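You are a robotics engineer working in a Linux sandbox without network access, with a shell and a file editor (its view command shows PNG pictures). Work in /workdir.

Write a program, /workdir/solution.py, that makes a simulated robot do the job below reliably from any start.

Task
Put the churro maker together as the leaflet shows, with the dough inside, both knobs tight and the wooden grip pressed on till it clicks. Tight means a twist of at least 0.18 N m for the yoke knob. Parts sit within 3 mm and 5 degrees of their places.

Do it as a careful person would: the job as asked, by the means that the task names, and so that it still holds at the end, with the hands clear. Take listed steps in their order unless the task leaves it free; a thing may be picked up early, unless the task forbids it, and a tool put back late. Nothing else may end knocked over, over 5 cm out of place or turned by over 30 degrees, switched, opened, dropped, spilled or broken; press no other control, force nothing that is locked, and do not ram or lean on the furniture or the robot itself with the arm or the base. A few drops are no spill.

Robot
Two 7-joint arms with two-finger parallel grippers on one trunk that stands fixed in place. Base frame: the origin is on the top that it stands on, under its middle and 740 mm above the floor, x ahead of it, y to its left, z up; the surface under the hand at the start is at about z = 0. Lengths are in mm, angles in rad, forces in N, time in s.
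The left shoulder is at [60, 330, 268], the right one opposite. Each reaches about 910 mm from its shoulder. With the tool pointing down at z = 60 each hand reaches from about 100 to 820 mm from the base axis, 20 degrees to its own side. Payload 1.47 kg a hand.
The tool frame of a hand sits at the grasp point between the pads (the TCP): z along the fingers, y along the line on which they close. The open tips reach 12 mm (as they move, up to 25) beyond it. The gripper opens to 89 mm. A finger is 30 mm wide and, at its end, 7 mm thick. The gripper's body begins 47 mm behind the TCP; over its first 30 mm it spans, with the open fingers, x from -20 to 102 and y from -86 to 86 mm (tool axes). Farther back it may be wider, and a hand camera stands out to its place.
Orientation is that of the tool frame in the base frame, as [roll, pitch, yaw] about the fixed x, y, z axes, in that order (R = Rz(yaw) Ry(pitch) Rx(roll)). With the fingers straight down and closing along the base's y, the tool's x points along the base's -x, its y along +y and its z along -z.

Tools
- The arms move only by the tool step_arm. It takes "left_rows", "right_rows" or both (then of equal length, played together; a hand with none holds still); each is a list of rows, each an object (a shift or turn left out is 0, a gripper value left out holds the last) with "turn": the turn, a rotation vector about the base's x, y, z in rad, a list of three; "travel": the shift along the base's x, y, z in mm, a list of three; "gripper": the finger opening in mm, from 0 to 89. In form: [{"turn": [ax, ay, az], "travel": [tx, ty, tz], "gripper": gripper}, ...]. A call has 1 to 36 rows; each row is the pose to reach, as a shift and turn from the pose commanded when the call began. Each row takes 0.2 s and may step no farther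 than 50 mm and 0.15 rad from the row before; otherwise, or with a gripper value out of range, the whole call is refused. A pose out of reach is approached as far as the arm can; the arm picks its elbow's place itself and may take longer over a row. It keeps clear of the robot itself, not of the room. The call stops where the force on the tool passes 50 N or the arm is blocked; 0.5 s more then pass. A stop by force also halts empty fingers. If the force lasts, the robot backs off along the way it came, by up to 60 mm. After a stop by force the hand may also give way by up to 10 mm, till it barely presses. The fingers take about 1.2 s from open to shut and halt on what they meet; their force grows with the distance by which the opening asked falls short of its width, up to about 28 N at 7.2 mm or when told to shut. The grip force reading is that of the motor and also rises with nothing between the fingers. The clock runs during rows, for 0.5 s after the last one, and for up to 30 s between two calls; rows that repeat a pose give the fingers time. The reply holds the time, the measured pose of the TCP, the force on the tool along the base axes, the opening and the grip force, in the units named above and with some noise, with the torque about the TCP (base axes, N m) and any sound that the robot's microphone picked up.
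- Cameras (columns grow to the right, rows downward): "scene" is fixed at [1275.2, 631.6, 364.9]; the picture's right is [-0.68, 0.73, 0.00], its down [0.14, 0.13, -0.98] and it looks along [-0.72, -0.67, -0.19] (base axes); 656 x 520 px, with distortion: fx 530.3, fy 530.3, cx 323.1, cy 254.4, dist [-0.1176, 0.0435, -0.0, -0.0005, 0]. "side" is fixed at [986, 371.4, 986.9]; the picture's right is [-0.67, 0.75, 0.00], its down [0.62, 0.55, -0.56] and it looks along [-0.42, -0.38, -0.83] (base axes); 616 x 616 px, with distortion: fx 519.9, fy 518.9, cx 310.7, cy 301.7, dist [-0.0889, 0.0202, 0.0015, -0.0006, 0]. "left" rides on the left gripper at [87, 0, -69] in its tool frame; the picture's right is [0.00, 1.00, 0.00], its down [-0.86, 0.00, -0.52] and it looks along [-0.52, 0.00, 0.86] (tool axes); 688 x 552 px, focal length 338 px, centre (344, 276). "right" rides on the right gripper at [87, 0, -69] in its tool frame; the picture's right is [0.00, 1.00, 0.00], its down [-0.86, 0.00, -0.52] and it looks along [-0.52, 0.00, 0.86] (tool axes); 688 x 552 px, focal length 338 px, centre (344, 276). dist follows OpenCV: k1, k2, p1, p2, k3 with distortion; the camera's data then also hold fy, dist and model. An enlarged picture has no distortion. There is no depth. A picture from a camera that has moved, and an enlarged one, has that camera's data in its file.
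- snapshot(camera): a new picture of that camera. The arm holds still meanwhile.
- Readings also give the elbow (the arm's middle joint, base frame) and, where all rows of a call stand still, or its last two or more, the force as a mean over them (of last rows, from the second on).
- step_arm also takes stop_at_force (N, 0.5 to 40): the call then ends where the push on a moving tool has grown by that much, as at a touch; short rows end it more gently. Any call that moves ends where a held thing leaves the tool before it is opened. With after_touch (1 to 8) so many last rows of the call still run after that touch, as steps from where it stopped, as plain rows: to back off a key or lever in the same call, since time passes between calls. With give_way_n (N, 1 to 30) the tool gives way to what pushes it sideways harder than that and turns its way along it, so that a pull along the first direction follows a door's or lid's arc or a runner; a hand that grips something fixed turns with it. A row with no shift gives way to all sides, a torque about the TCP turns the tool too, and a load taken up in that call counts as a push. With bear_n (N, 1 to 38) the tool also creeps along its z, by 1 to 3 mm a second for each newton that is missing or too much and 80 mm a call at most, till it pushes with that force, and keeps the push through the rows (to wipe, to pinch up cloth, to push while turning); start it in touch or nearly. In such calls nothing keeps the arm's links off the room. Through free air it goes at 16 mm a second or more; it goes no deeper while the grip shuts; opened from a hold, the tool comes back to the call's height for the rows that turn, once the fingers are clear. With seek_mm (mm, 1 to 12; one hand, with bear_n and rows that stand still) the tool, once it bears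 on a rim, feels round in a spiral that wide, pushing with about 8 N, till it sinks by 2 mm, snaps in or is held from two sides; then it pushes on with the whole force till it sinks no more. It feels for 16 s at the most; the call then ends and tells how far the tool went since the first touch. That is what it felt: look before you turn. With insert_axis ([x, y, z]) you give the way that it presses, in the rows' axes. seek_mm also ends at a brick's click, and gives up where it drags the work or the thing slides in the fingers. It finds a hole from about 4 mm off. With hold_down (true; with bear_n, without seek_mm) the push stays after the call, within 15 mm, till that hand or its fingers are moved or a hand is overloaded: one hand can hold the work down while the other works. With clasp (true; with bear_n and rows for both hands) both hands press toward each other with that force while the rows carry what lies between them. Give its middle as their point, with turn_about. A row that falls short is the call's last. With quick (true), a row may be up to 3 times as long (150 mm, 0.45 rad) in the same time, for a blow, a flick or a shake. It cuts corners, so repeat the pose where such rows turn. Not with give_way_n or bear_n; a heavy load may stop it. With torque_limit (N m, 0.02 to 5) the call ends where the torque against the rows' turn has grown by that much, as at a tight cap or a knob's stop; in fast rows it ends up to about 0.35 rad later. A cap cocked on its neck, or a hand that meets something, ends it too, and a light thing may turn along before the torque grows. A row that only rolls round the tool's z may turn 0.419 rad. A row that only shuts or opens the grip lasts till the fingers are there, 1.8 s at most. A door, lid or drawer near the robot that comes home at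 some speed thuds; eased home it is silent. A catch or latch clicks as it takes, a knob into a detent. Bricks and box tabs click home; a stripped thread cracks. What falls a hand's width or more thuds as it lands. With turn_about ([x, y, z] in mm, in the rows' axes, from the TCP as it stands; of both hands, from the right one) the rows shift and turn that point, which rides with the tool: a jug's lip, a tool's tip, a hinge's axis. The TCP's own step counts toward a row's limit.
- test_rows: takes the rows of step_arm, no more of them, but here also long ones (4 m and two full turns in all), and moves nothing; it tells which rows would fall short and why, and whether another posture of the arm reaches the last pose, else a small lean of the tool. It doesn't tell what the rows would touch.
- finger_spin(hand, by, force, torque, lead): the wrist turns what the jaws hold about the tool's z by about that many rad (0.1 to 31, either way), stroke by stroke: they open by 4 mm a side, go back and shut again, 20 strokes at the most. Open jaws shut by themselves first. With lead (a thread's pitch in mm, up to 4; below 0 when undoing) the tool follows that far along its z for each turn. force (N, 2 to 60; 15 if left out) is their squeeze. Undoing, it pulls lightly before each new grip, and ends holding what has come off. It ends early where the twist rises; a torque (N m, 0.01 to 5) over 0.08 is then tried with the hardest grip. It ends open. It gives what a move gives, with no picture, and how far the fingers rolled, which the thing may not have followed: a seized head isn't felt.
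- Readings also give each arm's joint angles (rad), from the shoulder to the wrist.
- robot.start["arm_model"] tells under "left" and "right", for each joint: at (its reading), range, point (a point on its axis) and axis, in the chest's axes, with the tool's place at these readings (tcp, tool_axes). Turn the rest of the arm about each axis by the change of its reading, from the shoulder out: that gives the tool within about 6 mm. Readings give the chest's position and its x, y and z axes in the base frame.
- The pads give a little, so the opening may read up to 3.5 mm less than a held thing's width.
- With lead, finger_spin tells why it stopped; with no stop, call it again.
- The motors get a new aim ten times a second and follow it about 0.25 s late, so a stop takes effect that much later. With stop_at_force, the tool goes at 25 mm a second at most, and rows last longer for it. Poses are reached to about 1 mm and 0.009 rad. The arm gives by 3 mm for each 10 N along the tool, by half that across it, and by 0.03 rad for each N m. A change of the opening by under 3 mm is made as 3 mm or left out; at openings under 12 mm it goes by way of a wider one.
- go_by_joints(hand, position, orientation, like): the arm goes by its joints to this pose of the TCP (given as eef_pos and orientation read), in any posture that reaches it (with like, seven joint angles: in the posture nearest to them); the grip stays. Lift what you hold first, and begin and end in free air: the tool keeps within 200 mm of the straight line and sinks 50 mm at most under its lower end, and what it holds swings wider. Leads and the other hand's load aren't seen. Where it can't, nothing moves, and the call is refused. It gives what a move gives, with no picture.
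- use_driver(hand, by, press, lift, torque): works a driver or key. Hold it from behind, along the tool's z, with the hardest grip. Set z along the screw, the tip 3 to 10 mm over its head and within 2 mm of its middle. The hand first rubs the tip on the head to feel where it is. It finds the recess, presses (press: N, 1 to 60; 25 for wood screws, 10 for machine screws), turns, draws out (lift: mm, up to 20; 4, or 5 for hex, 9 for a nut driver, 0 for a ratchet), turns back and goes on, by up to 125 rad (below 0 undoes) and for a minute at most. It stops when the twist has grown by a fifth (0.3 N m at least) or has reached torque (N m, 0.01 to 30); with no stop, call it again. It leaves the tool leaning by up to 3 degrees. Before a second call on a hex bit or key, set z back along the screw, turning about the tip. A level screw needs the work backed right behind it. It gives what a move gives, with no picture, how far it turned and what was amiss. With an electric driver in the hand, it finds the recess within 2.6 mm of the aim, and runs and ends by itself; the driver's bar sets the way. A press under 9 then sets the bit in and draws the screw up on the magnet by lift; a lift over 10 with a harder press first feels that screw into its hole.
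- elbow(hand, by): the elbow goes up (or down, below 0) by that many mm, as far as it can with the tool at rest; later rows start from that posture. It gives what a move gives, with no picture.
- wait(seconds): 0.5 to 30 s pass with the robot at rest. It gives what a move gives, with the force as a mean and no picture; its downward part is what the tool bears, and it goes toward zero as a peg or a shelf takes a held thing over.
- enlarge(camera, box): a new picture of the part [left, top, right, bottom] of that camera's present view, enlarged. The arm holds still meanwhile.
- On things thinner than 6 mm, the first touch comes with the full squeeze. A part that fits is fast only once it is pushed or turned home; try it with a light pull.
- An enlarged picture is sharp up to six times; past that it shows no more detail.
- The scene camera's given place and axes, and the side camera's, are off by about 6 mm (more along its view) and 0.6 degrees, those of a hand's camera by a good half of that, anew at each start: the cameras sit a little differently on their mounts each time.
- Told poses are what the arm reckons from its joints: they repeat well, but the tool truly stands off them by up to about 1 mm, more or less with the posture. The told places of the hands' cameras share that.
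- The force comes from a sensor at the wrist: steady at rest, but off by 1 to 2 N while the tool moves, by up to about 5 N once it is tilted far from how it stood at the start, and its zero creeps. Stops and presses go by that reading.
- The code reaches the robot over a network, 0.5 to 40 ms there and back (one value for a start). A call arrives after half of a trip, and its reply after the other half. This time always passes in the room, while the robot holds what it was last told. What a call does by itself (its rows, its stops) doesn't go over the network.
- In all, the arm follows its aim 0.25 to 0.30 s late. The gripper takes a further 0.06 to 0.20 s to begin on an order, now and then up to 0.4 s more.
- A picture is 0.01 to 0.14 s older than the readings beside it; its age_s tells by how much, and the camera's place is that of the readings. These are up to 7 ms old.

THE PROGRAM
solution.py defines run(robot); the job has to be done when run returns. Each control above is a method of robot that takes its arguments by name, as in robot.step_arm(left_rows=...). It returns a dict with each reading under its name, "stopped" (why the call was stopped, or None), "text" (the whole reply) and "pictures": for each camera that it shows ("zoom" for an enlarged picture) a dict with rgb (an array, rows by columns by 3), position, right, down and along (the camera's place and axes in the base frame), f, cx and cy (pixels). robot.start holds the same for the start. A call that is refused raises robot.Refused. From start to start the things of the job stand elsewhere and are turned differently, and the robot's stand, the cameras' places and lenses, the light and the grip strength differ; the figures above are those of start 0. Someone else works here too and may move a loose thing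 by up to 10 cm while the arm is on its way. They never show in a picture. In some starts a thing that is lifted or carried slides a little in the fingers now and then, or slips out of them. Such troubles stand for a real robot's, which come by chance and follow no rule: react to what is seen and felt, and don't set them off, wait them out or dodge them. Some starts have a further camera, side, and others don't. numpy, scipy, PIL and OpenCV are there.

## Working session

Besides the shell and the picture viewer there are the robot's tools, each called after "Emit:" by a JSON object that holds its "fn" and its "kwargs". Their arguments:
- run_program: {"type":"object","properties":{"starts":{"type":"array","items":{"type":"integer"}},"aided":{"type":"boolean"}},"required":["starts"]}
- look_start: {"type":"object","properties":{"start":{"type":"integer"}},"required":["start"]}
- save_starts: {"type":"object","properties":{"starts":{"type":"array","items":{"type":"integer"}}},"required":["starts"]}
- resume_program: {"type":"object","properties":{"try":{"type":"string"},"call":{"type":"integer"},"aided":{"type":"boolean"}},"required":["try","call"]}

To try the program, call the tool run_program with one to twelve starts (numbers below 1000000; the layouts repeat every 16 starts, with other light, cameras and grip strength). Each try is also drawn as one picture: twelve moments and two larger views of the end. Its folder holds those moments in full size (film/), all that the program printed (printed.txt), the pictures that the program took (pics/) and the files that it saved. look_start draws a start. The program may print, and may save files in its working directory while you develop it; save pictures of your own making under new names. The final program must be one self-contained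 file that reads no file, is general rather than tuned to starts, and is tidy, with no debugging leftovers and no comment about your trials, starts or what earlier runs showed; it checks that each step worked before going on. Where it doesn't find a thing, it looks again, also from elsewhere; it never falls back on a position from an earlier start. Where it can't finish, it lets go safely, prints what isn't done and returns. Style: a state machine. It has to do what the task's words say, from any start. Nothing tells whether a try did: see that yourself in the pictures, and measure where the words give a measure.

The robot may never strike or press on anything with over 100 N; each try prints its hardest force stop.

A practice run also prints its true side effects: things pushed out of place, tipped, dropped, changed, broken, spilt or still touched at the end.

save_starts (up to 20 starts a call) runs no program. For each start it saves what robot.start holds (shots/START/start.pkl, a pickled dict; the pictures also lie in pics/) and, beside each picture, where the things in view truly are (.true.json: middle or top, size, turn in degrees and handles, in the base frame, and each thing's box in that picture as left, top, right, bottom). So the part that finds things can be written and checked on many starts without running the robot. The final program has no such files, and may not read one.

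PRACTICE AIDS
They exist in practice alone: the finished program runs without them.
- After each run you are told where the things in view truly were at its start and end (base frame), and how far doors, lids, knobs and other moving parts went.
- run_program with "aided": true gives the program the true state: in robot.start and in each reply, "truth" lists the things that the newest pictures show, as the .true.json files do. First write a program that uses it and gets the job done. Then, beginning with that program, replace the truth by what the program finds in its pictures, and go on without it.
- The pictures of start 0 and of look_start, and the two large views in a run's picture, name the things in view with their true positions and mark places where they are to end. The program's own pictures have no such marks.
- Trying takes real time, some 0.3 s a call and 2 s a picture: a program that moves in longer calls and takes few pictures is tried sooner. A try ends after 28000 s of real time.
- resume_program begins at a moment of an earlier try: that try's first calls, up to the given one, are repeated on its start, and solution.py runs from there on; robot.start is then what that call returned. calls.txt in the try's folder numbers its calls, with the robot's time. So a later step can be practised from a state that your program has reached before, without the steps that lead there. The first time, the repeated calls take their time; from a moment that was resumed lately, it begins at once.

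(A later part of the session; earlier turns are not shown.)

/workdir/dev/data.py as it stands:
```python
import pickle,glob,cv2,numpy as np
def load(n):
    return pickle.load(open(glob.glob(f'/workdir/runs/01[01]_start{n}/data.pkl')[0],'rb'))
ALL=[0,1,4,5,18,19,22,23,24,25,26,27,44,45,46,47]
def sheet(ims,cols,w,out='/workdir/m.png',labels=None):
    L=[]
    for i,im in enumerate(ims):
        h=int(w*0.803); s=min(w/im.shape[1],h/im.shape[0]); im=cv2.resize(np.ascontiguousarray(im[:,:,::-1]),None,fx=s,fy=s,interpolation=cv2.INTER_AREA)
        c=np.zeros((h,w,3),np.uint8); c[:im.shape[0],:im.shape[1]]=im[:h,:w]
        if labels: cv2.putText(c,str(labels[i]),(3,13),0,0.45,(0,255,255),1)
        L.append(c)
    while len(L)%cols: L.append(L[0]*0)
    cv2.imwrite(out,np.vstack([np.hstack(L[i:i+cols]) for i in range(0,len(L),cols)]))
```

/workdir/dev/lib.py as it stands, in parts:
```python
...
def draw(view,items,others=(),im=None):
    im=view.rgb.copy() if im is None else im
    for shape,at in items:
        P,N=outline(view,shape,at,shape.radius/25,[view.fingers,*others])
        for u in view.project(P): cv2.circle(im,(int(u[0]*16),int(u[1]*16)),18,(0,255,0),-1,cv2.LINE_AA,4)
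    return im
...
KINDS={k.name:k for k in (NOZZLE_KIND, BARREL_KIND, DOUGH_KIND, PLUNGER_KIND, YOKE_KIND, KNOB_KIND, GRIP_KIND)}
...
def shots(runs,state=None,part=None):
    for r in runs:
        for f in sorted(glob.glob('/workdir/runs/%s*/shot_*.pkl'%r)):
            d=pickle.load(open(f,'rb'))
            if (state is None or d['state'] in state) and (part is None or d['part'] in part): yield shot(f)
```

```bash
cd /workdir; grep -v -e 'NEXT_PART' -e RELEASE -e VERIFY -e 'test:' runs/017_start28/printed.txt | awk '/LOCATE dough/{p=1} p' | cut -c1-220 | head -150
```

```text
[ 199.6 #109 cpu 97] LOCATE dough right
    search dough [(0.68, [595.0, 99.0, 41.0], 0), (0.37, [590.0, 101.0, 44.0], 19), (0.35, [589.0, 100.0, 45.0], 20)]
    at [595.4  98.6  12. ] tilt 0.0 yaw -5  | true err [ 0.4 -0.4  0. ] tilt 0
[ 206.3 #117 cpu 101] GRASP dough right
    fit_011 dough 0.70 [595.2  98.7  12. ] tilt 0.0 yaw 5 | in tool [ 0.3 -0.6 96.8] tilt 0.0 yaw 43 | true err [ 0.2 -0.3  0. ] tilt 0
    #122 step_arm p [595.0, 98.7, 74.3] F [-0.3, -0.1, 0.6] T [0.03, -0.04, -0.01] w 54.7 sq 0.1 []
    cost 15 hold [-0.1 -0.  62.8] tilt 0.0 yaw 0 w 34.4 sq 3.3 F [-0.4 -0.1 -0.8]
[ 219.3 #125 cpu 101] CARRY dough right
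[ 223.3 #127 cpu 101] INSERT dough right
    fit_012 dough 0.92 [460.8 -54.6 177.4] tilt 0.3 yaw 50 | in tool [ 1.3 -0.  61.6] tilt 0.5 yaw 0 | true err [0.7 0.3 1.4] tilt 0
    fit_013 barrel 0.90 [461.3 -54.6  72.3] tilt 0.0 yaw -0 | in tool [  2.1   0.2 166.7] tilt 0.2 yaw 50 | true err [ 0.3 -0.6 -0.6] tilt 0
    #131 step_arm p [460.9, -55.5, 183.8] F [-0.3, -0.4, -0.5] T [0.07, -0.04, 0.0] w 34.4 sq 3.7 []
[ 234.1 #134 cpu 102] LOCATE plunger right
    search plunger [(0.87, [397.0, -188.0, 57.0], 0), (0.42, [389.0, -185.0, 58.0], 12), (0.37, [387.0, -183.0, 60.0], 17)]
    at [ 396.9 -187.8   12. ] tilt 0.0 yaw 1  | true err [-0.1  0.2 -0. ] tilt 0
[ 240.3 #142 cpu 106] GRASP plunger right
    fit_014 plunger 0.89 [ 397.  -188.2   12. ] tilt 0.0 yaw -5 | in tool [ -0.   -0.1 130.3] tilt 0.1 yaw 35 | true err [-0.  -0.2 -0. ] tilt 0
    #147 step_arm p [396.6, -188.3, 91.8] F [-0.2, 0.0, 0.6] T [0.01, -0.03, 0.0] w 36.0 sq 0.1 []
    cost 3 hold [ 0.5  0.  79.7] tilt 0.1 yaw 0 w 9.5 sq 27.8 F [ 0.  -0.1 -0.4]
[ 253.8 #149 cpu 107] CARRY plunger right
[ 257.2 #151 cpu 107] INSERT plunger right
    fit_015 plunger 0.81 [460.3 -54.7 176.7] tilt 0.3 yaw 50 | in tool [ 0.6  0.2 79.4] tilt 0.2 yaw 0 | true err [0.1 0.3 0.7] tilt 0
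    fit_016 barrel 0.86 [461.2 -54.2  72.3] tilt 0.0 yaw -0 | in tool [  1.5   0.3 183.8] tilt 0.1 yaw 50 | true err [ 0.2 -0.2 -0.6] tilt 0
    #155 step_arm p [460.9, -54.1, 209.0] F [0.0, -0.2, -0.1] T [0.05, 0.0, 0.0] w 9.5 sq 28.0 []
[ 267.1 #158 cpu 107] LOCATE yoke right
    search yoke [(0.83, [260.0, 50.0, 30.0], 0), (0.4, [256.0, 47.0, 18.0], 0), (0.29, [260.0, 50.0, 30.0], 0)]
    at [260.   49.8  24. ] tilt 0.0 yaw 0  | true err [ 0.  -0.2 -0. ] tilt 0
[ 273.1 #166 cpu 109] GRASP yoke right
    fit_017 yoke 0.91 [260.6  49.9  24. ] tilt 0.0 yaw -0 | in tool [ 0.1 -0.1 51.5] tilt 0.0 yaw 0 | true err [ 0.6 -0.1 -0. ] tilt 0
    #171 step_arm p [260.6, 50.0, 51.4] F [0.0, -0.2, 0.6] T [0.05, 0.01, 0.0] w 46.4 sq 0.1 []
    cost 8 hold [ 0.1  0.  28.2] tilt 0.1 yaw 0 w 30.1 sq 27.7 F [-0.3  0.  -0.9]
[ 283.0 #173 cpu 109] CARRY yoke right
[ 287.2 #175 cpu 110] INSERT yoke right
    fit_018 yoke 0.87 [459.7 -55.3 239.1] tilt 0.1 yaw -0 | in tool [ 0.2 -0.1 27.7] tilt 0.0 yaw -0 | true err [ 0.8 -0.3  0.1] tilt 0
    fit_019 frame 0.85 [459.7 -55.1  12. ] tilt 0.0 yaw 0 | in tool [  0.7  -0.2 254.8] tilt 0.1 yaw -0
    #179 step_arm p [460.2, -54.6, 185.5] F [-0.6, -0.1, 1.3] T [0.0, -0.1, -0.02] w 30.1 sq 27.7 []
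[ 300.6 #182 cpu 110] LOCATE knob right
    search knob [(0.63, [74.0, -98.0, 22.0], 0), (0.62, [72.0, -95.0, 23.0], 56), (0.62, [72.0, -96.0, 22.0], 26)]
    at [ 73.8 -97.6  12. ] tilt 0.0 yaw 4  | true err [-0.2 -0.6 -0.5] tilt 0
[ 325.9 #198 cpu 113] GRASP knob left
    fit_020 knob 0.77 [ 73.  -97.5  12. ] tilt 0.0 yaw 7 | in tool [ 0.1  0.6 60.5] tilt 0.0 yaw -107 | true err [-1.  -0.5 -0.5] tilt 0
    #203 step_arm p [73.3, -97.0, 45.2] F [-0.3, 0.3, -0.6] T [-0.03, -0.05, 0.02] w 44.8 sq 0.1 []
    cost 8 hold [ 0.6  0.  33. ] tilt 0.0 yaw 0 w 28.8 sq 28.1 F [-0.3  0.4 -1.1]
[ 338.9 #205 cpu 113] CARRY knob left
[ 344.7 #207 cpu 113] INSERT knob left
    fit_021 knob 0.86 [515.1 -56.1 201.3] tilt 3.0 yaw -50 | in tool [ 0.6  0.1 32.6] tilt 2.9 yaw 0 | true err [ 0.4 -1.6  0.8] tilt 0
    fit_022 frame 0.85 [458.6 -56.2  12. ] tilt 0.0 yaw -0 | in tool [-35.1  44.7 221.7] tilt 0.3 yaw -50
    #211 step_arm p [514.2, -54.8, 211.3] F [-0.9, 1.7, 4.6] T [0.02, 0.01, 0.02] w 28.8 sq 27.7 []
    fit_023 knob 0.86 [514.2 -56.9 198.8] tilt 1.2 yaw -50 | in tool [ 1.   0.1 32.5] tilt 1.6 yaw 0 | true err [ 0.1 -1.7  1.3] tilt 4
    fit_024 frame 0.84 [458.4 -56.1  12. ] tilt 0.0 yaw -0 | in tool [-44.3  42.3 217.4] tilt 2.8 yaw -50
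    #216 step_arm p [514.2, -54.8, 211.6] F [0.4, 0.3, 3.6] T [-0.06, 0.01, 0.02] w 28.8 sq 28.0 []
    fit_025 knob 0.88 [514.4 -55.7 197.5] tilt 2.3 yaw -50 | in tool [ 1.4 -0.1 32.8] tilt 1.1 yaw 0 | true err [ 0.2 -1.4  1. ] tilt 5
    fit_026 frame 0.84 [458.7 -55.9  12. ] tilt 0.0 yaw -0 | in tool [-38.1  41.8 217.8] tilt 1.2 yaw -50
    #221 step_arm p [515.1, -55.9, 210.6] F [2.3, -0.8, 1.9] T [-0.07, 0.03, 0.01] w 28.8 sq 28.1 []
[ 360.3 #221 cpu 114] TIGHTEN knob left
    #222 finger_spin p [515.1, -55.8, 208.6] F [-0.5, 0.2, -0.7] T [0.0, -0.07, 0.02] w 43.6 sq 0.1 ['fingers rolled: 18.85']
    #223 finger_spin p [515.2, -56.4, 207.1] F [-0.4, -0.1, -0.9] T [0.04, -0.05, 0.02] w 43.2 sq 0.1 ['fingers rolled: 15.533']
    #224 finger_spin p [515.1, -56.3, 206.6] F [-0.5, -0.4, -1.0] T [0.08, -0.06, 0.02] w 42.8 sq 0.1 ['fingers rolled: 3.019', 'stopped: the twist at the wrist rose to the torque asked for']
[ 524.4 #227 cpu 114] LOCATE knob left
    search knob [(0.66, [330.0, 3.0, 22.0], 0), (0.65, [328.0, 5.0, 22.0], 25), (0.64, [328.0, 5.0, 23.0], 55)]
    at [329.6   2.6  12. ] tilt 0.0 yaw 11  | true err [-0.4 -1.4 -0.5] tilt 0
[ 530.6 #235 cpu 118] GRASP knob left
    fit_027 knob 0.75 [329.7   3.6  12. ] tilt 0.0 yaw 7 | in tool [ 0.1 -0.8 60.8] tilt 0.1 yaw -12 | true err [-0.3 -0.4 -0.5] tilt 0
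    #240 step_arm p [329.9, 3.8, 45.1] F [-0.5, -0.2, -0.7] T [0.05, -0.05, 0.03] w 45.2 sq 0.1 []
    cost 3 hold [-0.4  0.  33.1] tilt 0.2 yaw 0 w 28.8 sq 28.3 F [-0.4 -0.1 -0.9]
[ 541.5 #242 cpu 118] CARRY knob left
[ 545.2 #244 cpu 118] INSERT knob left
    fit_028 knob 0.88 [402.4 -56.4 201.4] tilt 2.7 yaw -60 | in tool [-0.2 -0.  32.6] tilt 2.8 yaw 0 | true err [-0.3 -1.8 -0.2] tilt 0
    fit_029 frame 0.80 [459.3 -55.9  12. ] tilt 0.0 yaw -0 | in tool [ 27.7 -49.6 222. ] tilt 0.1 yaw -59
    #248 step_arm p [402.7, -55.1, 210.3] F [0.2, -0.7, 1.9] T [0.0, -0.04, 0.03] w 28.8 sq 27.6 []
[ 549.5 #248 cpu 119] TIGHTEN knob left
    #249 finger_spin p [402.7, -54.7, 205.6] F [-0.5, -0.1, -0.5] T [0.03, -0.06, 0.03] w 43.2 sq 0.2 ['fingers rolled: 18.326']
    #250 finger_spin p [402.6, -55.1, 202.3] F [-0.4, 0.0, -0.4] T [0.01, -0.05, 0.02] w 43.9 sq 0.1 ['fingers rolled: 15.708']
    #251 finger_spin p [402.7, -55.0, 201.6] F [-0.5, 0.0, -0.5] T [0.03, -0.06, 0.03] w 43.2 sq 0.1 ['fingers rolled: 3.595', 'stopped: the twist at the wrist rose to the torque asked for']
[ 714.6 #254 cpu 119] LOCATE grip left
    search grip [(0.88, [257.0, -43.0, 28.0], 0), (0.65, [258.0, -43.0, 30.0], 15), (0.62, [257.0, -44.0, 30.0], 17)]
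    at [257.  -42.8  12. ] tilt 0.0 yaw 3  | true err [-1.  -0.8 -0.5] tilt 0
[ 721.9 #262 cpu 123] GRASP grip left
    fit_030 grip 0.85 [257.8 -43.1  12. ] tilt 0.0 yaw 2 | in tool [ 0.8 -0.9 70.6] tilt 0.4 yaw -72 | true err [-0.2 -1.1 -0.5] tilt 0
    #267 step_arm p [257.5, -43.3, 46.6] F [-0.7, 0.0, -0.5] T [0.02, -0.1, 0.02] w 61.6 sq 0.1 []
    cost 4 hold [-0.2  0.  34.8] tilt 0.1 yaw 0 w 45.5 sq 27.3 F [-0.4  0.2 -0.8]
[ 734.5 #269 cpu 124] CARRY grip left
[ 738.5 #271 cpu 124] INSERT grip left
    fit_031 grip 0.81 [459.4 -56.1 238.3] tilt 1.5 yaw -60 | in tool [ 0.2 -0.1 35.6] tilt 1.3 yaw -0 | true err [-0.8 -1.7 -1.2] tilt 0
    fit_032 plunger 0.83 [459.5 -54.8 130. ] tilt 0.0 yaw -0 | in tool [ -1.1  -0.9 143.9] tilt 0.1 yaw -60 | true err [-0.5 -0.8  0. ] tilt 0
    #275 step_arm p [460.1, -55.7, 242.4] F [-0.5, -0.3, 0.5] T [0.04, -0.08, 0.02] w 45.5 sq 27.4 []
[ 743.6 #275 cpu 124] PRESS grip left
    #276 step_arm p [460.7, -55.8, 239.9] F [-0.3, 0.2, 1.7] T [-0.03, -0.06, 0.01] w 45.5 sq 27.3 []
    #277 step_arm p [459.9, -55.6, 237.2] F [0.2, -0.1, 2.9] T [-0.06, -0.07, 0.02] w 45.5 sq 27.3 []
    #278 step_arm p [460.5, -56.3, 235.0] F [-0.4, 0.3, 4.7] T [-0.04, -0.07, 0.02] w 45.5 sq 28.0 []
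    #279 step_arm p [460.7, -56.5, 233.8] F [-0.8, 0.2, 6.3] T [0.01, -0.07, 0.03] w 45.5 sq 27.6 []
    #280 step_arm p [460.8, -56.7, 232.4] F [-0.9, 0.2, 8.0] T [0.01, -0.07, 0.02] w 45.5 sq 27.3 []
    #281 step_arm p [461.0, -56.7, 230.9] F [-1.0, 0.3, 10.4] T [0.03, -0.05, 0.03] w 45.5 sq 27.8 []
    #282 step_arm p [460.9, -58.2, 234.7] F [-3.3, 1.7, 21.0] T [0.11, 0.05, 0.04] w 45.5 sq 27.9 ['heard: snap']
    #283 step_arm p [460.7, -57.3, 237.8] F [-1.0, 0.4, 13.8] T [0.03, -0.01, 0.02] w 45.5 sq 27.7 []
PRESS: the arm fell short of its goal
[ 751.5 #283 cpu 124] RECOVER grip left
RECOVER: the arm fell short of its goal
[ 754.0 #285 cpu 124] RECOVER grip left
    #287 step_arm p [460.3, -55.9, 308.1] F [-0.6, 0.1, -0.8] T [0.01, -0.08, 0.01] w 45.5 sq 27.8 ['heard: pop']
RECOVER: the arm fell short of its goal
[ 756.6 #287 cpu 124] RECOVER grip left
[ 759.1 #289 cpu 124] SET_DOWN grip left
    fit_033 grip 0.83 [459.4 -55.7 312.5] tilt 2.0 yaw -60 | in tool [ 0.9 -0.  35.5] tilt 3.5 yaw -0 | true err [-0.9 -1.2 -1. ] tilt 1
    fit_034 grip 0.82 [230.7 -46.8  42.5] tilt 0.3 yaw -80 | in tool [ 1.1  0.  35.4] tilt 3.7 yaw -0 | true err [-0.3 -0.7 -1. ] tilt 1
    #295 step_arm p [230.4, -47.8, 47.4] F [-0.5, 0.3, -0.8] T [-0.02, -0.06, 0.01] w 45.5 sq 26.9 []
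[ 771.0 #297 cpu 125] LOCATE grip left
    search grip [(0.85, [230.0, -46.0, 28.0], 0), (0.63, [230.0, -46.0, 30.0], 16), (0.59, [229.0, -46.0, 30.0], 17)]
    at [230.1 -45.5  12. ] tilt 0.0 yaw -1  | true err [-0.9 -0.5 -0.5] tilt 0
[ 777.3 #305 cpu 129] GRASP grip left
    fit_035 grip 0.86 [230.2 -45.8  12. ] tilt 0.0 yaw -3 | in tool [ 0.4 -0.9 71.3] tilt 0.2 yaw -72 | true err [-0.8 -0.8 -0.5] tilt 0
    #310 step_arm p [230.7, -46.0, 46.4] F [-0.7, 0.3, -0.4] T [-0.01, -0.08, 0.02] w 61.9 sq 0.0 []
    cost 4 hold [-0.2  0.  34.4] tilt 0.1 yaw 0 w 45.5 sq 26.8 F [-0.5  0.2 -1. ]
[ 790.2 #312 cpu 130] CARRY grip left
[ 794.4 #314 cpu 130] INSERT grip left
    fit_036 grip 0.84 [459.3 -56.7 238.6] tilt 1.4 yaw -60 | in tool [ 0.1 -0.2 35. ] tilt 1.5 yaw -0 | true err [ 0.1 -1.4 -0.9] tilt 0
    fit_037 plunger 0.84 [458.6 -55.  130. ] tilt 0.0 yaw -0 | in tool [ -1.5  -1.1 143.6] tilt 0.3 yaw -60 | true err [-0.4 -1.   0. ] tilt 0
    #318 step_arm p [458.9, -55.6, 241.6] F [-0.3, -0.2, 0.6] T [-0.03, -0.09, 0.01] w 45.5 sq 27.1 []
[ 799.4 #318 cpu 130] PRESS grip left
    #319 step_arm p [459.2, -55.5, 239.2] F [-0.5, -0.3, 1.5] T [-0.04, -0.12, 0.02] w 45.5 sq 26.9 []
    #320 step_arm p [459.0, -55.6, 236.8] F [-0.7, -0.3, 2.6] T [-0.03, -0.13, 0.01] w 45.5 sq 27.3 []
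    #321 step_arm p [459.4, -55.9, 234.7] F [-0.6, -0.2, 3.8] T [-0.04, -0.08, 0.02] w 45.5 sq 27.0 []
    #322 step_arm p [460.0, -56.2, 233.1] F [-0.9, 0.2, 5.9] T [-0.01, -0.06, 0.02] w 45.5 sq 27.3 []
    #323 step_arm p [460.1, -56.6, 231.4] F [-1.3, 0.5, 7.9] T [0.03, -0.1, 0.02] w 45.5 sq 27.5 []
    #324 step_arm p [460.3, -56.4, 230.4] F [-1.0, 0.2, 9.9] T [0.0, -0.05, 0.02] w 45.5 sq 27.5 []
    #325 step_arm p [460.7, -57.7, 233.6] F [-2.1, 1.9, 19.1] T [0.01, 0.04, 0.03] w 45.5 sq 27.8 ['heard: snap']
    #326 step_arm p [460.3, -57.1, 237.2] F [-0.5, 0.6, 11.7] T [-0.06, -0.15, 0.02] w 45.5 sq 27.6 []
PRESS: the arm fell short of its goal
[ 807.5 #326 cpu 130] RECOVER grip left
    #328 step_arm p [458.9, -55.1, 268.0] F [-1.3, 0.3, -0.5] T [-0.02, -0.18, 0.0] w 45.5 sq 27.3 ['heard: pop']
RECOVER: the arm fell short of its goal
[ 810.2 #328 cpu 130] RECOVER grip left
[ 812.8 #330 cpu 130] SET_DOWN grip left
    fit_038 grip 0.84 [458.4 -55.9 273.3] tilt 2.3 yaw -60 | in tool [ 1.   0.1 34.8] tilt 4.0 yaw -0 | true err [-1.  -1.3 -1.2] tilt 1
    fit_039 grip 0.83 [230.6 -46.9  42. ] tilt 0.2 yaw -80 | in tool [ 1.  -0.1 34.8] tilt 4.1 yaw -0 | true err [-0.3 -0.9 -0.5] tilt 1
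    #336 step_arm p [230.6, -48.7, 46.8] F [-1.0, 0.2, -0.6] T [0.01, -0.12, 0.01] w 45.5 sq 27.1 []
[ 824.0 #338 cpu 131] LOCATE grip left
    search grip [(0.87, [230.0, -47.0, 28.0], 0), (0.6, [231.0, -47.0, 30.0], 17), (0.6, [230.0, -42.0, 30.0], 53)]
    at [230.4 -46.7  12. ] tilt 0.0 yaw -2  | true err [-0.6 -0.7 -0.5] tilt 0
[ 830.1 #346 cpu 136] GRASP grip left
    fit_040 grip 0.87 [230.5 -46.8  12. ] tilt 0.0 yaw -3 | in tool [ 0.6  0.1 71.2] tilt 0.2 yaw -73 | true err [-0.5 -0.8 -0.5] tilt 0
    #351 step_arm p [230.7, -47.7, 46.2] F [-0.8, 0.1, -0.4] T [0.01, -0.1, 0.01] w 61.9 sq 0.1 []
    cost 4 hold [-0.8  0.  34.4] tilt 0.1 yaw 0 w 44.8 sq 26.8 F [-1.  0. -1.]
[ 842.9 #353 cpu 136] CARRY grip left
[ 847.1 #355 cpu 136] INSERT grip left
    fit_041 grip 0.83 [459.  -56.4 237.9] tilt 1.3 yaw -60 | in tool [-0.5  0.1 35.3] tilt 1.3 yaw -0 | true err [-0.3 -1.1 -0.6] tilt 0
    fit_042 plunger 0.83 [457.9 -55.  130. ] tilt 0.0 yaw -0 | in tool [ -2.2   0.1 143.2] tilt 0.1 yaw -60 | true err [-1.1 -2.   0. ] tilt 0
    #359 step_arm p [459.0, -56.1, 241.7] F [-0.7, 0.0, 0.3] T [-0.01, -0.1, 0.02] w 44.8 sq 27.1 []
[ 852.1 #359 cpu 137] PRESS grip left
    #360 step_arm p [458.6, -55.9, 239.4] F [-0.4, -0.4, 1.6] T [-0.03, -0.1, 0.02] w 44.8 sq 27.2 []
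```

```bash
cd /workdir; cut -c1-260 runs/017_start21/printed.txt | head -42
```

```text
[   0.0 #0 cpu 0] SURVEY  left
    search frame [(0.56, [508.0, -56.0, 97.0], 0), (0.38, [530.0, -56.0, 97.0], 0), (0.29, [472.0, -56.0, 97.0], 0)]
    search None [(0.51, [680.0, -86.0, 25.0], 0), (0.28, [709.0, 70.0, 25.0], 0), (0.24, [189.0, -170.0, 25.0], 0)]
    search yoke [(0.73, [308.0, 50.0, 30.0], 0), (0.64, [297.0, 52.0, 18.0], 0), (0.44, [353.0, 53.0, 18.0], 0)]
    search plunger [(0.73, [305.0, -149.0, 57.0], 0), (0.56, [319.0, -144.0, 61.0], 20), (0.49, [296.0, -153.0, 62.0], 19)]
    search nozzle [(0.43, [691.0, -149.0, 33.0], 46), (0.41, [697.0, -149.0, 33.0], 44), (0.34, [696.0, -148.0, 41.0], 90)]
    search grip [(0.7, [120.0, -74.0, 29.0], 0), (0.6, [105.0, -74.0, 19.0], 62), (0.59, [102.0, -75.0, 16.0], 0)]
    search knob [(0.7, [178.0, -182.0, 23.0], 0), (0.6, [177.0, -182.0, 26.0], 90), (0.59, [234.0, -214.0, 14.0], 89)]
    search knob [(0.59, [234.0, -214.0, 14.0], 89), (0.47, [234.0, -217.0, 14.0], 89), (0.34, [242.0, 403.0, 10.0], 0)]
    search barrel [(0.72, [814.0, -22.0, 54.0], 0), (0.33, [158.0, 391.0, 42.0], 0), (0.3, [30.0, -246.0, 42.0], 0)]
    search dough [(0.62, [701.0, 63.0, 41.0], 0), (0.32, [518.0, -416.0, 29.0], 0), (0.31, [522.0, -398.0, 29.0], 0)]
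    frame [509.7 -55.1  12. ] tilt 0.0 yaw 0 [('nozzle', [691.0, -149.0, 33.0]), ('barrel', [814.0, -22.0, 54.0]), ('dough', [701.0, 63.0, 41.0]), ('plunger', [305.0, -149.0, 57.0]), ('yoke', [308.0, 50.0, 30.0]), ('knob', [178.0, -182.0, 23.0]), ('knob', [234
[  38.8 #16 cpu 66] NEXT_PART  right
[  38.8 #16 cpu 66] LOCATE nozzle right
    search nozzle [(0.76, [693.0, -148.0, 31.0], 46), (0.75, [693.0, -148.0, 31.0], 46), (0.42, [689.0, -156.0, 32.0], 48)]
    at [ 687.5 -133.5   16.3] tilt 46.3 yaw -70  | true err [-0.4 -0.5 -0.7] tilt 46
[  75.8 #24 cpu 70] GRASP nozzle right
    fit_001 nozzle 0.87 [ 688.  -133.7   16.3] tilt 46.3 yaw -70 | in tool [23.1  0.1 88.2] tilt 45.1 yaw 179 | true err [ 0.1 -0.7 -0.7] tilt 46
    #29 step_arm p [695.2, -156.4, 42.5] F [0.3, -0.1, 0.1] T [0.01, 0.04, 0.01] w 74.0 sq 0.0 []
    cost 90 hold [23.1 -0.  26.7] tilt 45.0 yaw 0 w 55.9 sq 27.5 F [-0.3  0.2 -1.7]
[  90.9 #31 cpu 70] SET_DOWN nozzle right
    fit_002 nozzle 0.90 [ 687.7 -133.3   48.1] tilt 46.2 yaw 109 | in tool [24.1 -0.2 25.7] tilt 44.9 yaw 0 | true err [-0.1 -0.2  0.2] tilt 46
    fit_003 nozzle 0.88 [480.2  89.9  42.1] tilt 0.1 yaw 120 | in tool [24.  -0.1 25.6] tilt 44.9 yaw 0 | true err [ 0.1 -0.1 -0.1] tilt 1
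    #37 step_arm p [478.9, 90.9, 47.3] F [0.1, 0.0, 1.0] T [-0.05, 0.08, -0.05] w 55.9 sq 27.3 []
[ 104.5 #39 cpu 72] LOCATE nozzle right
    test: right hand would fall short: row 2, 3, 4 (row 2: the arm would meet the other arm; short by 43.0 mm and 0.0 rad; another posture of the arm reaches the last pos
    test: right hand would fall short: row 2, 3, 4 (row 2: the arm would meet the other arm; short by 43.0 mm and 0.0 rad; another posture of the arm reaches the last pos
    test: right hand would fall short: row 2, 3, 4 (row 2: the arm would meet the other arm; short by 44.0 mm and 0.0 rad; another posture of the arm reaches the last pos
    test: right hand would fall short: row 2, 3, 4, 5, 6 (row 2: the arm would meet the other arm; short by 41.0 mm and 0.0 rad; another posture of the arm reaches the la
    test: right hand would fall short: row 2, 3 (row 2: the arm would meet the other arm; short by 44.0 mm and 0.0 rad; another posture of the arm reaches the last pose)
    test: right hand would fall short: row 2, 3, 4, 5, 6, 7, 8, 9, 10 (row 2: the arm would meet the other arm; short by 41.0 mm and 0.0 rad; another posture of the arm r
    test: right hand would fall short: row 2, 3, 4, 5 (row 2: the arm would meet the other arm; short by 41.0 mm and 0.0 rad; another posture of the arm reaches the last 
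    test: right hand would fall short: row 2, 3, 4 (row 2: the arm would meet the other arm; short by 43.0 mm and 0.0 rad; another posture of the arm reaches the last pos
    test: right hand would fall short: row 2, 3, 4 (row 2: the arm would meet the other arm; short by 43.0 mm and 0.0 rad; another posture of the arm reaches the last pos
    test: right hand would fall short: row 2, 3, 4 (row 2: the arm would meet the other arm; short by 43.0 mm and 0.0 rad; another posture of the arm reaches the last pos
    test: right hand would fall short: row 2, 3, 4, 5, 6 (row 2: the arm would meet the other arm; short by 41.0 mm and 0.0 rad; another posture of the arm reaches the la
    test: right hand would fall short: row 2, 3, 4, 5 (row 2: the arm would meet the other arm; short by 44.0 mm and 0.0 rad; another posture of the arm reaches the last 
    test: right hand would fall short: row 2, 3, 4 (row 2: the arm would meet the other arm; short by 43.0 mm and 0.0 rad; another posture of the arm reaches the last pos
    test: right hand would fall short: row 2, 3, 4 (row 2: the arm would meet the other arm; short by 43.0 mm and 0.0 rad; another posture of the arm reaches the last pos
    test: right hand would fall short: row 2, 3, 4 (row 2: the arm would meet the other arm; short by 44.0 mm and 0.0 rad; another posture of the arm reaches the last pos
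    test: right hand would fall short: row 2, 3, 4, 5, 6 (row 2: the arm would meet the other arm; short by 41.0 mm and 0.0 rad; another posture of the arm reaches the la
    test: right hand would fall short: row 2, 3 (row 2: the arm would meet the other arm; short by 44.0 mm and 0.0 rad; another posture of the arm reaches the last pose)
```

View /workdir/runs/017_start21/film.png

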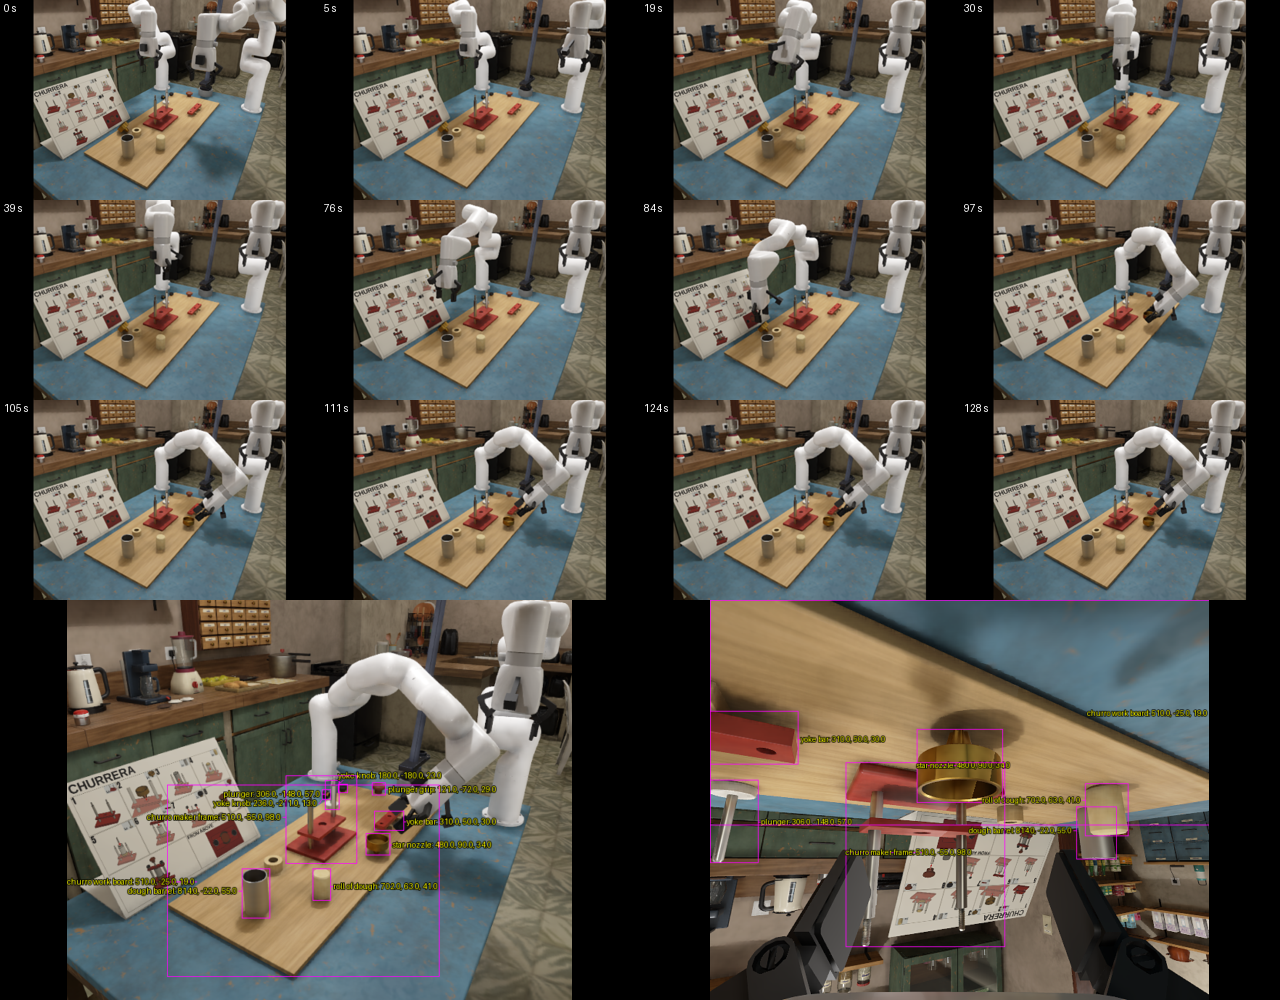

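```bash
cd /workdir/dev; ls ../shots/3 ../shots/3/pics | head -20; python - <<'E'
from data import *
import glob
ims=[cv2.imread(glob.glob(f'/workdir/shots/{n}/pics/*scene.png')[0])[:,:,::-1] for n in range(0,12)]
sheet(ims,4,470)
E
```

```text
../shots/3:
pics
start.pkl

../shots/3/pics:
000_left.json
000_left.png
000_left.true.json
000_right.json
000_right.png
000_right.true.json
000_scene.json
000_scene.png
000_scene.true.json
000_side.json
000_side.png
000_side.true.json
```

View /workdir/m.png

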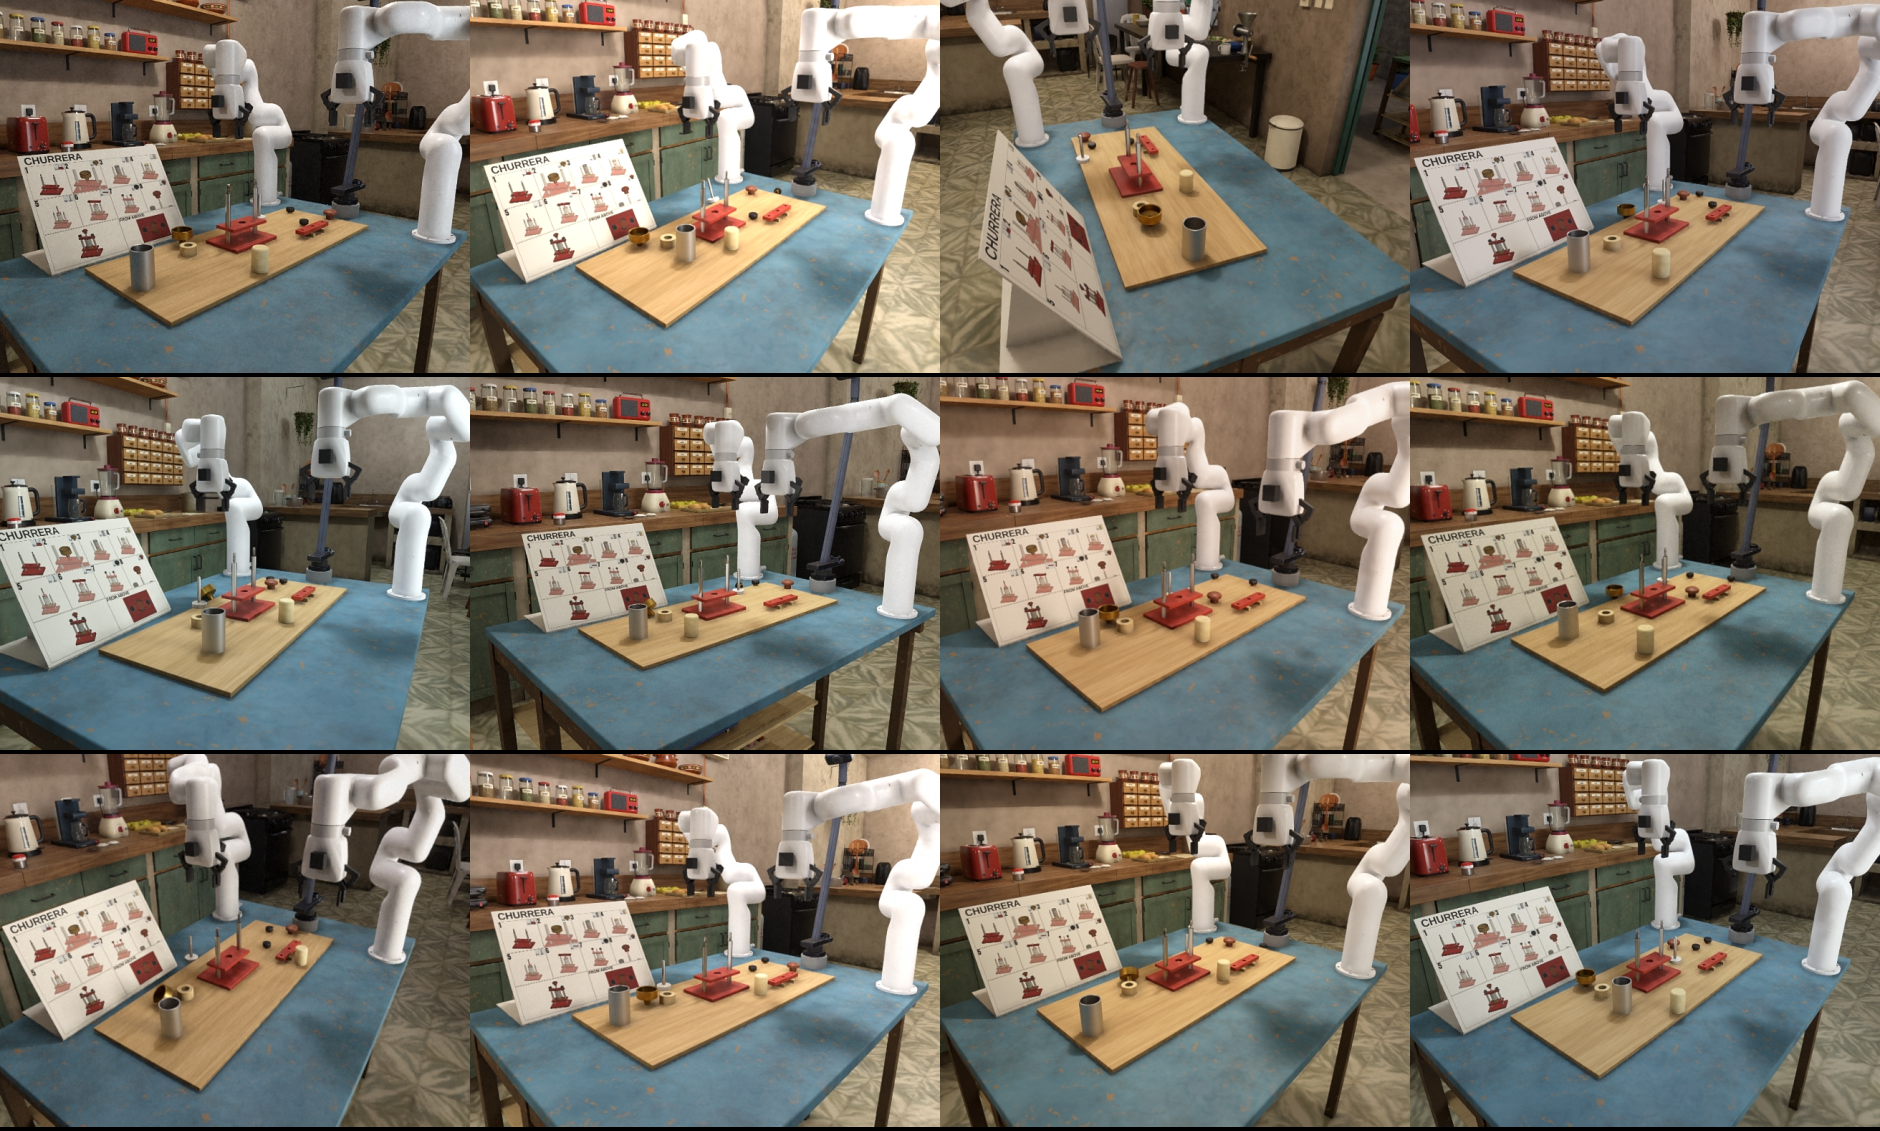

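```bash
cd /workdir; awk '/LOCATE nozzle/{p=1} /LOCATE dough/{p=0} p' runs/017_start28/printed.txt | cut -c1-220; cd dev; python - <<'E'
from lib import *
S=list(shots(['017_start28'],['verify']))
sheet([draw(d['view'],[(KINDS[d['part']].shape,d['seat'])]) for d in S],4,470,labels=[d['part'] for d in S])
E
```

```text
[  39.1 #16 cpu 69] LOCATE nozzle right
    search nozzle [(0.86, [681.0, -134.0, 34.0], 0), (0.61, [681.0, -134.0, 34.0], 9), (0.61, [681.0, -135.0, 35.0], 10)]
    at [ 681.2 -134.1   12. ] tilt 0.0 yaw 4  | true err [ 0.2 -0.1 -0.1] tilt 0
[  76.4 #24 cpu 74] GRASP nozzle right
    fit_001 nozzle 0.01 [ 681.8 -133.7   12. ] tilt 0.0 yaw 4 | in tool [ 1.2 -0.6 80.7] tilt 0.2 yaw -10 | true err [-65.2 -35.7   0.9] tilt 45
GRASP: the nozzle is no longer where it was
[  82.6 #27 cpu 74] RECOVER nozzle right
[  87.1 #30 cpu 74] LOCATE nozzle right
    search nozzle []
    search nozzle [(0.65, [748.0, -99.0, 31.0], 46), (0.37, [744.0, -95.0, 41.0], 91), (0.36, [758.0, -100.0, 34.0], 177)]
    search nozzle [(0.7, [747.0, -99.0, 32.0], 46), (0.69, [747.0, -99.0, 32.0], 46), (0.44, [752.0, -94.0, 34.0], 178)]
    at [ 732.9 -105.2   17.1] tilt 45.7 yaw 24  | true err [ 0.2 -1.  -0.7] tilt 45
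[ 103.3 #46 cpu 83] GRASP nozzle right
    fit_002 nozzle 0.90 [ 732.6 -105.3   17.1] tilt 45.7 yaw 24 | in tool [-27.6   0.4  84.8] tilt 57.0 yaw -1 | true err [-0.1 -1.  -0.7] tilt 45
    #51 step_arm p [753.9, -96.2, 43.6] F [-0.4, 0.0, 0.2] T [0.0, -0.04, 0.0] w 74.0 sq 0.1 []
    cost 98 hold [-27.8   0.   21.9] tilt 57.1 yaw 0 w 57.2 sq 27.5 F [-0.3  0.1 -1.3]
[ 117.5 #53 cpu 84] SET_DOWN nozzle right
    fit_003 nozzle 0.91 [ 732.3 -104.8   46.5] tilt 44.6 yaw 23 | in tool [-27.3  -0.   21.9] tilt 56.0 yaw 0 | true err [0.4 0.3 0.1] tilt 45
    fit_004 nozzle 0.92 [490.4  90.3  42.3] tilt 0.7 yaw 20 | in tool [-27.5   0.   21.5] tilt 56.8 yaw 0 | true err [ 0.6 -0.7  1.2] tilt 1
    #59 step_arm p [488.7, 89.1, 47.9] F [0.2, 0.3, 0.3] T [-0.01, -0.04, -0.03] w 57.2 sq 27.3 ['stopped in row 7 (right hand): the force on the tool changed by as much as was asked; the commanded pose now l']
[ 130.7 #61 cpu 85] LOCATE nozzle right
    search nozzle [(0.87, [491.0, 90.0, 34.0], 0), (0.58, [490.0, 90.0, 35.0], 12), (0.55, [489.0, 88.0, 34.0], 13)]
    at [491.1  89.9  12. ] tilt 0.0 yaw -3  | true err [ 0.1 -0.1 -0.2] tilt 0
[ 138.5 #69 cpu 91] GRASP nozzle right
    fit_005 nozzle 0.91 [490.9  89.8  12. ] tilt 0.0 yaw -4 | in tool [-0.2  0.3 80.2] tilt 0.2 yaw 58 | true err [-0.1 -0.2 -0.2] tilt 0
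    #74 step_arm p [490.9, 89.4, 59.6] F [-0.3, -0.1, 0.3] T [0.02, -0.03, -0.01] w 74.0 sq 0.1 []
    cost 7 hold [ 0.4 -0.  47.4] tilt 0.1 yaw 0 w 56.3 sq 27.4 F [ 0.   0.  -1.3]
[ 152.7 #76 cpu 92] CARRY nozzle right
[ 156.8 #78 cpu 92] INSERT nozzle right
    fit_006 nozzle 0.86 [459.7 -54.6  84.6] tilt 0.6 yaw 30 | in tool [ 0.4 -0.2 47.1] tilt 0.6 yaw -0 | true err [-0.4  0.2  0.4] tilt 0
    fit_007 frame 0.77 [460.2 -54.9  12. ] tilt 0.0 yaw 0 | in tool [  0.7   0.3 119.7] tilt 0.1 yaw 30
    #82 step_arm p [460.9, -54.9, 93.1] F [0.1, 0.0, 2.4] T [-0.1, -0.1, 0.02] w 56.3 sq 28.0 []
[ 162.7 #82 cpu 92] RELEASE nozzle right
[ 165.8 #84 cpu 92] VERIFY nozzle right
[ 165.8 #85 cpu 92] NEXT_PART nozzle right
[ 165.8 #85 cpu 92] LOCATE barrel right
    search barrel [(0.83, [640.0, 8.0, 54.0], 0), (0.5, [632.0, 2.0, 56.0], 16), (0.5, [644.0, -2.0, 55.0], 17)]
    at [640.3   7.5  11.7] tilt 0.0 yaw -2  | true err [ 0.3 -0.5 -1.1] tilt 0
[ 172.7 #93 cpu 96] GRASP barrel right
    fit_008 barrel 0.78 [640.1   7.8  11.7] tilt 0.0 yaw -8 | in tool [  0.3  -0.2 121.6] tilt 0.1 yaw 53 | true err [ 0.1 -0.2 -1.1] tilt 0
    #98 step_arm p [639.9, 8.3, 84.5] F [-0.1, -0.2, 0.5] T [0.04, -0.02, 0.0] w 66.1 sq 0.1 []
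    cost 3 hold [ 0.1  0.  72.7] tilt 0.0 yaw 0 w 49.7 sq 28.1 F [-0.5 -0.1 -1.9]
[ 185.6 #100 cpu 97] CARRY barrel right
[ 190.0 #102 cpu 97] INSERT barrel right
    fit_009 barrel 0.77 [459.9 -54.9 110.1] tilt 0.3 yaw 40 | in tool [ 0.1 -0.1 71.1] tilt 0.3 yaw 0 | true err [-0.   0.4  1.3] tilt 0
    fit_010 nozzle 0.83 [460.5 -54.9  45.5] tilt 0.0 yaw -0 | in tool [  0.5   0.2 135.7] tilt 0.0 yaw 40 | true err [-0.5 -0.9 -0.6] tilt 0
    #106 step_arm p [461.0, -54.9, 144.2] F [-0.3, -0.2, 2.4] T [0.03, 0.08, 0.0] w 49.7 sq 27.2 []
[ 195.6 #106 cpu 97] RELEASE barrel right
[ 199.6 #108 cpu 97] VERIFY barrel right
[ 199.6 #109 cpu 97] NEXT_PART barrel right
```

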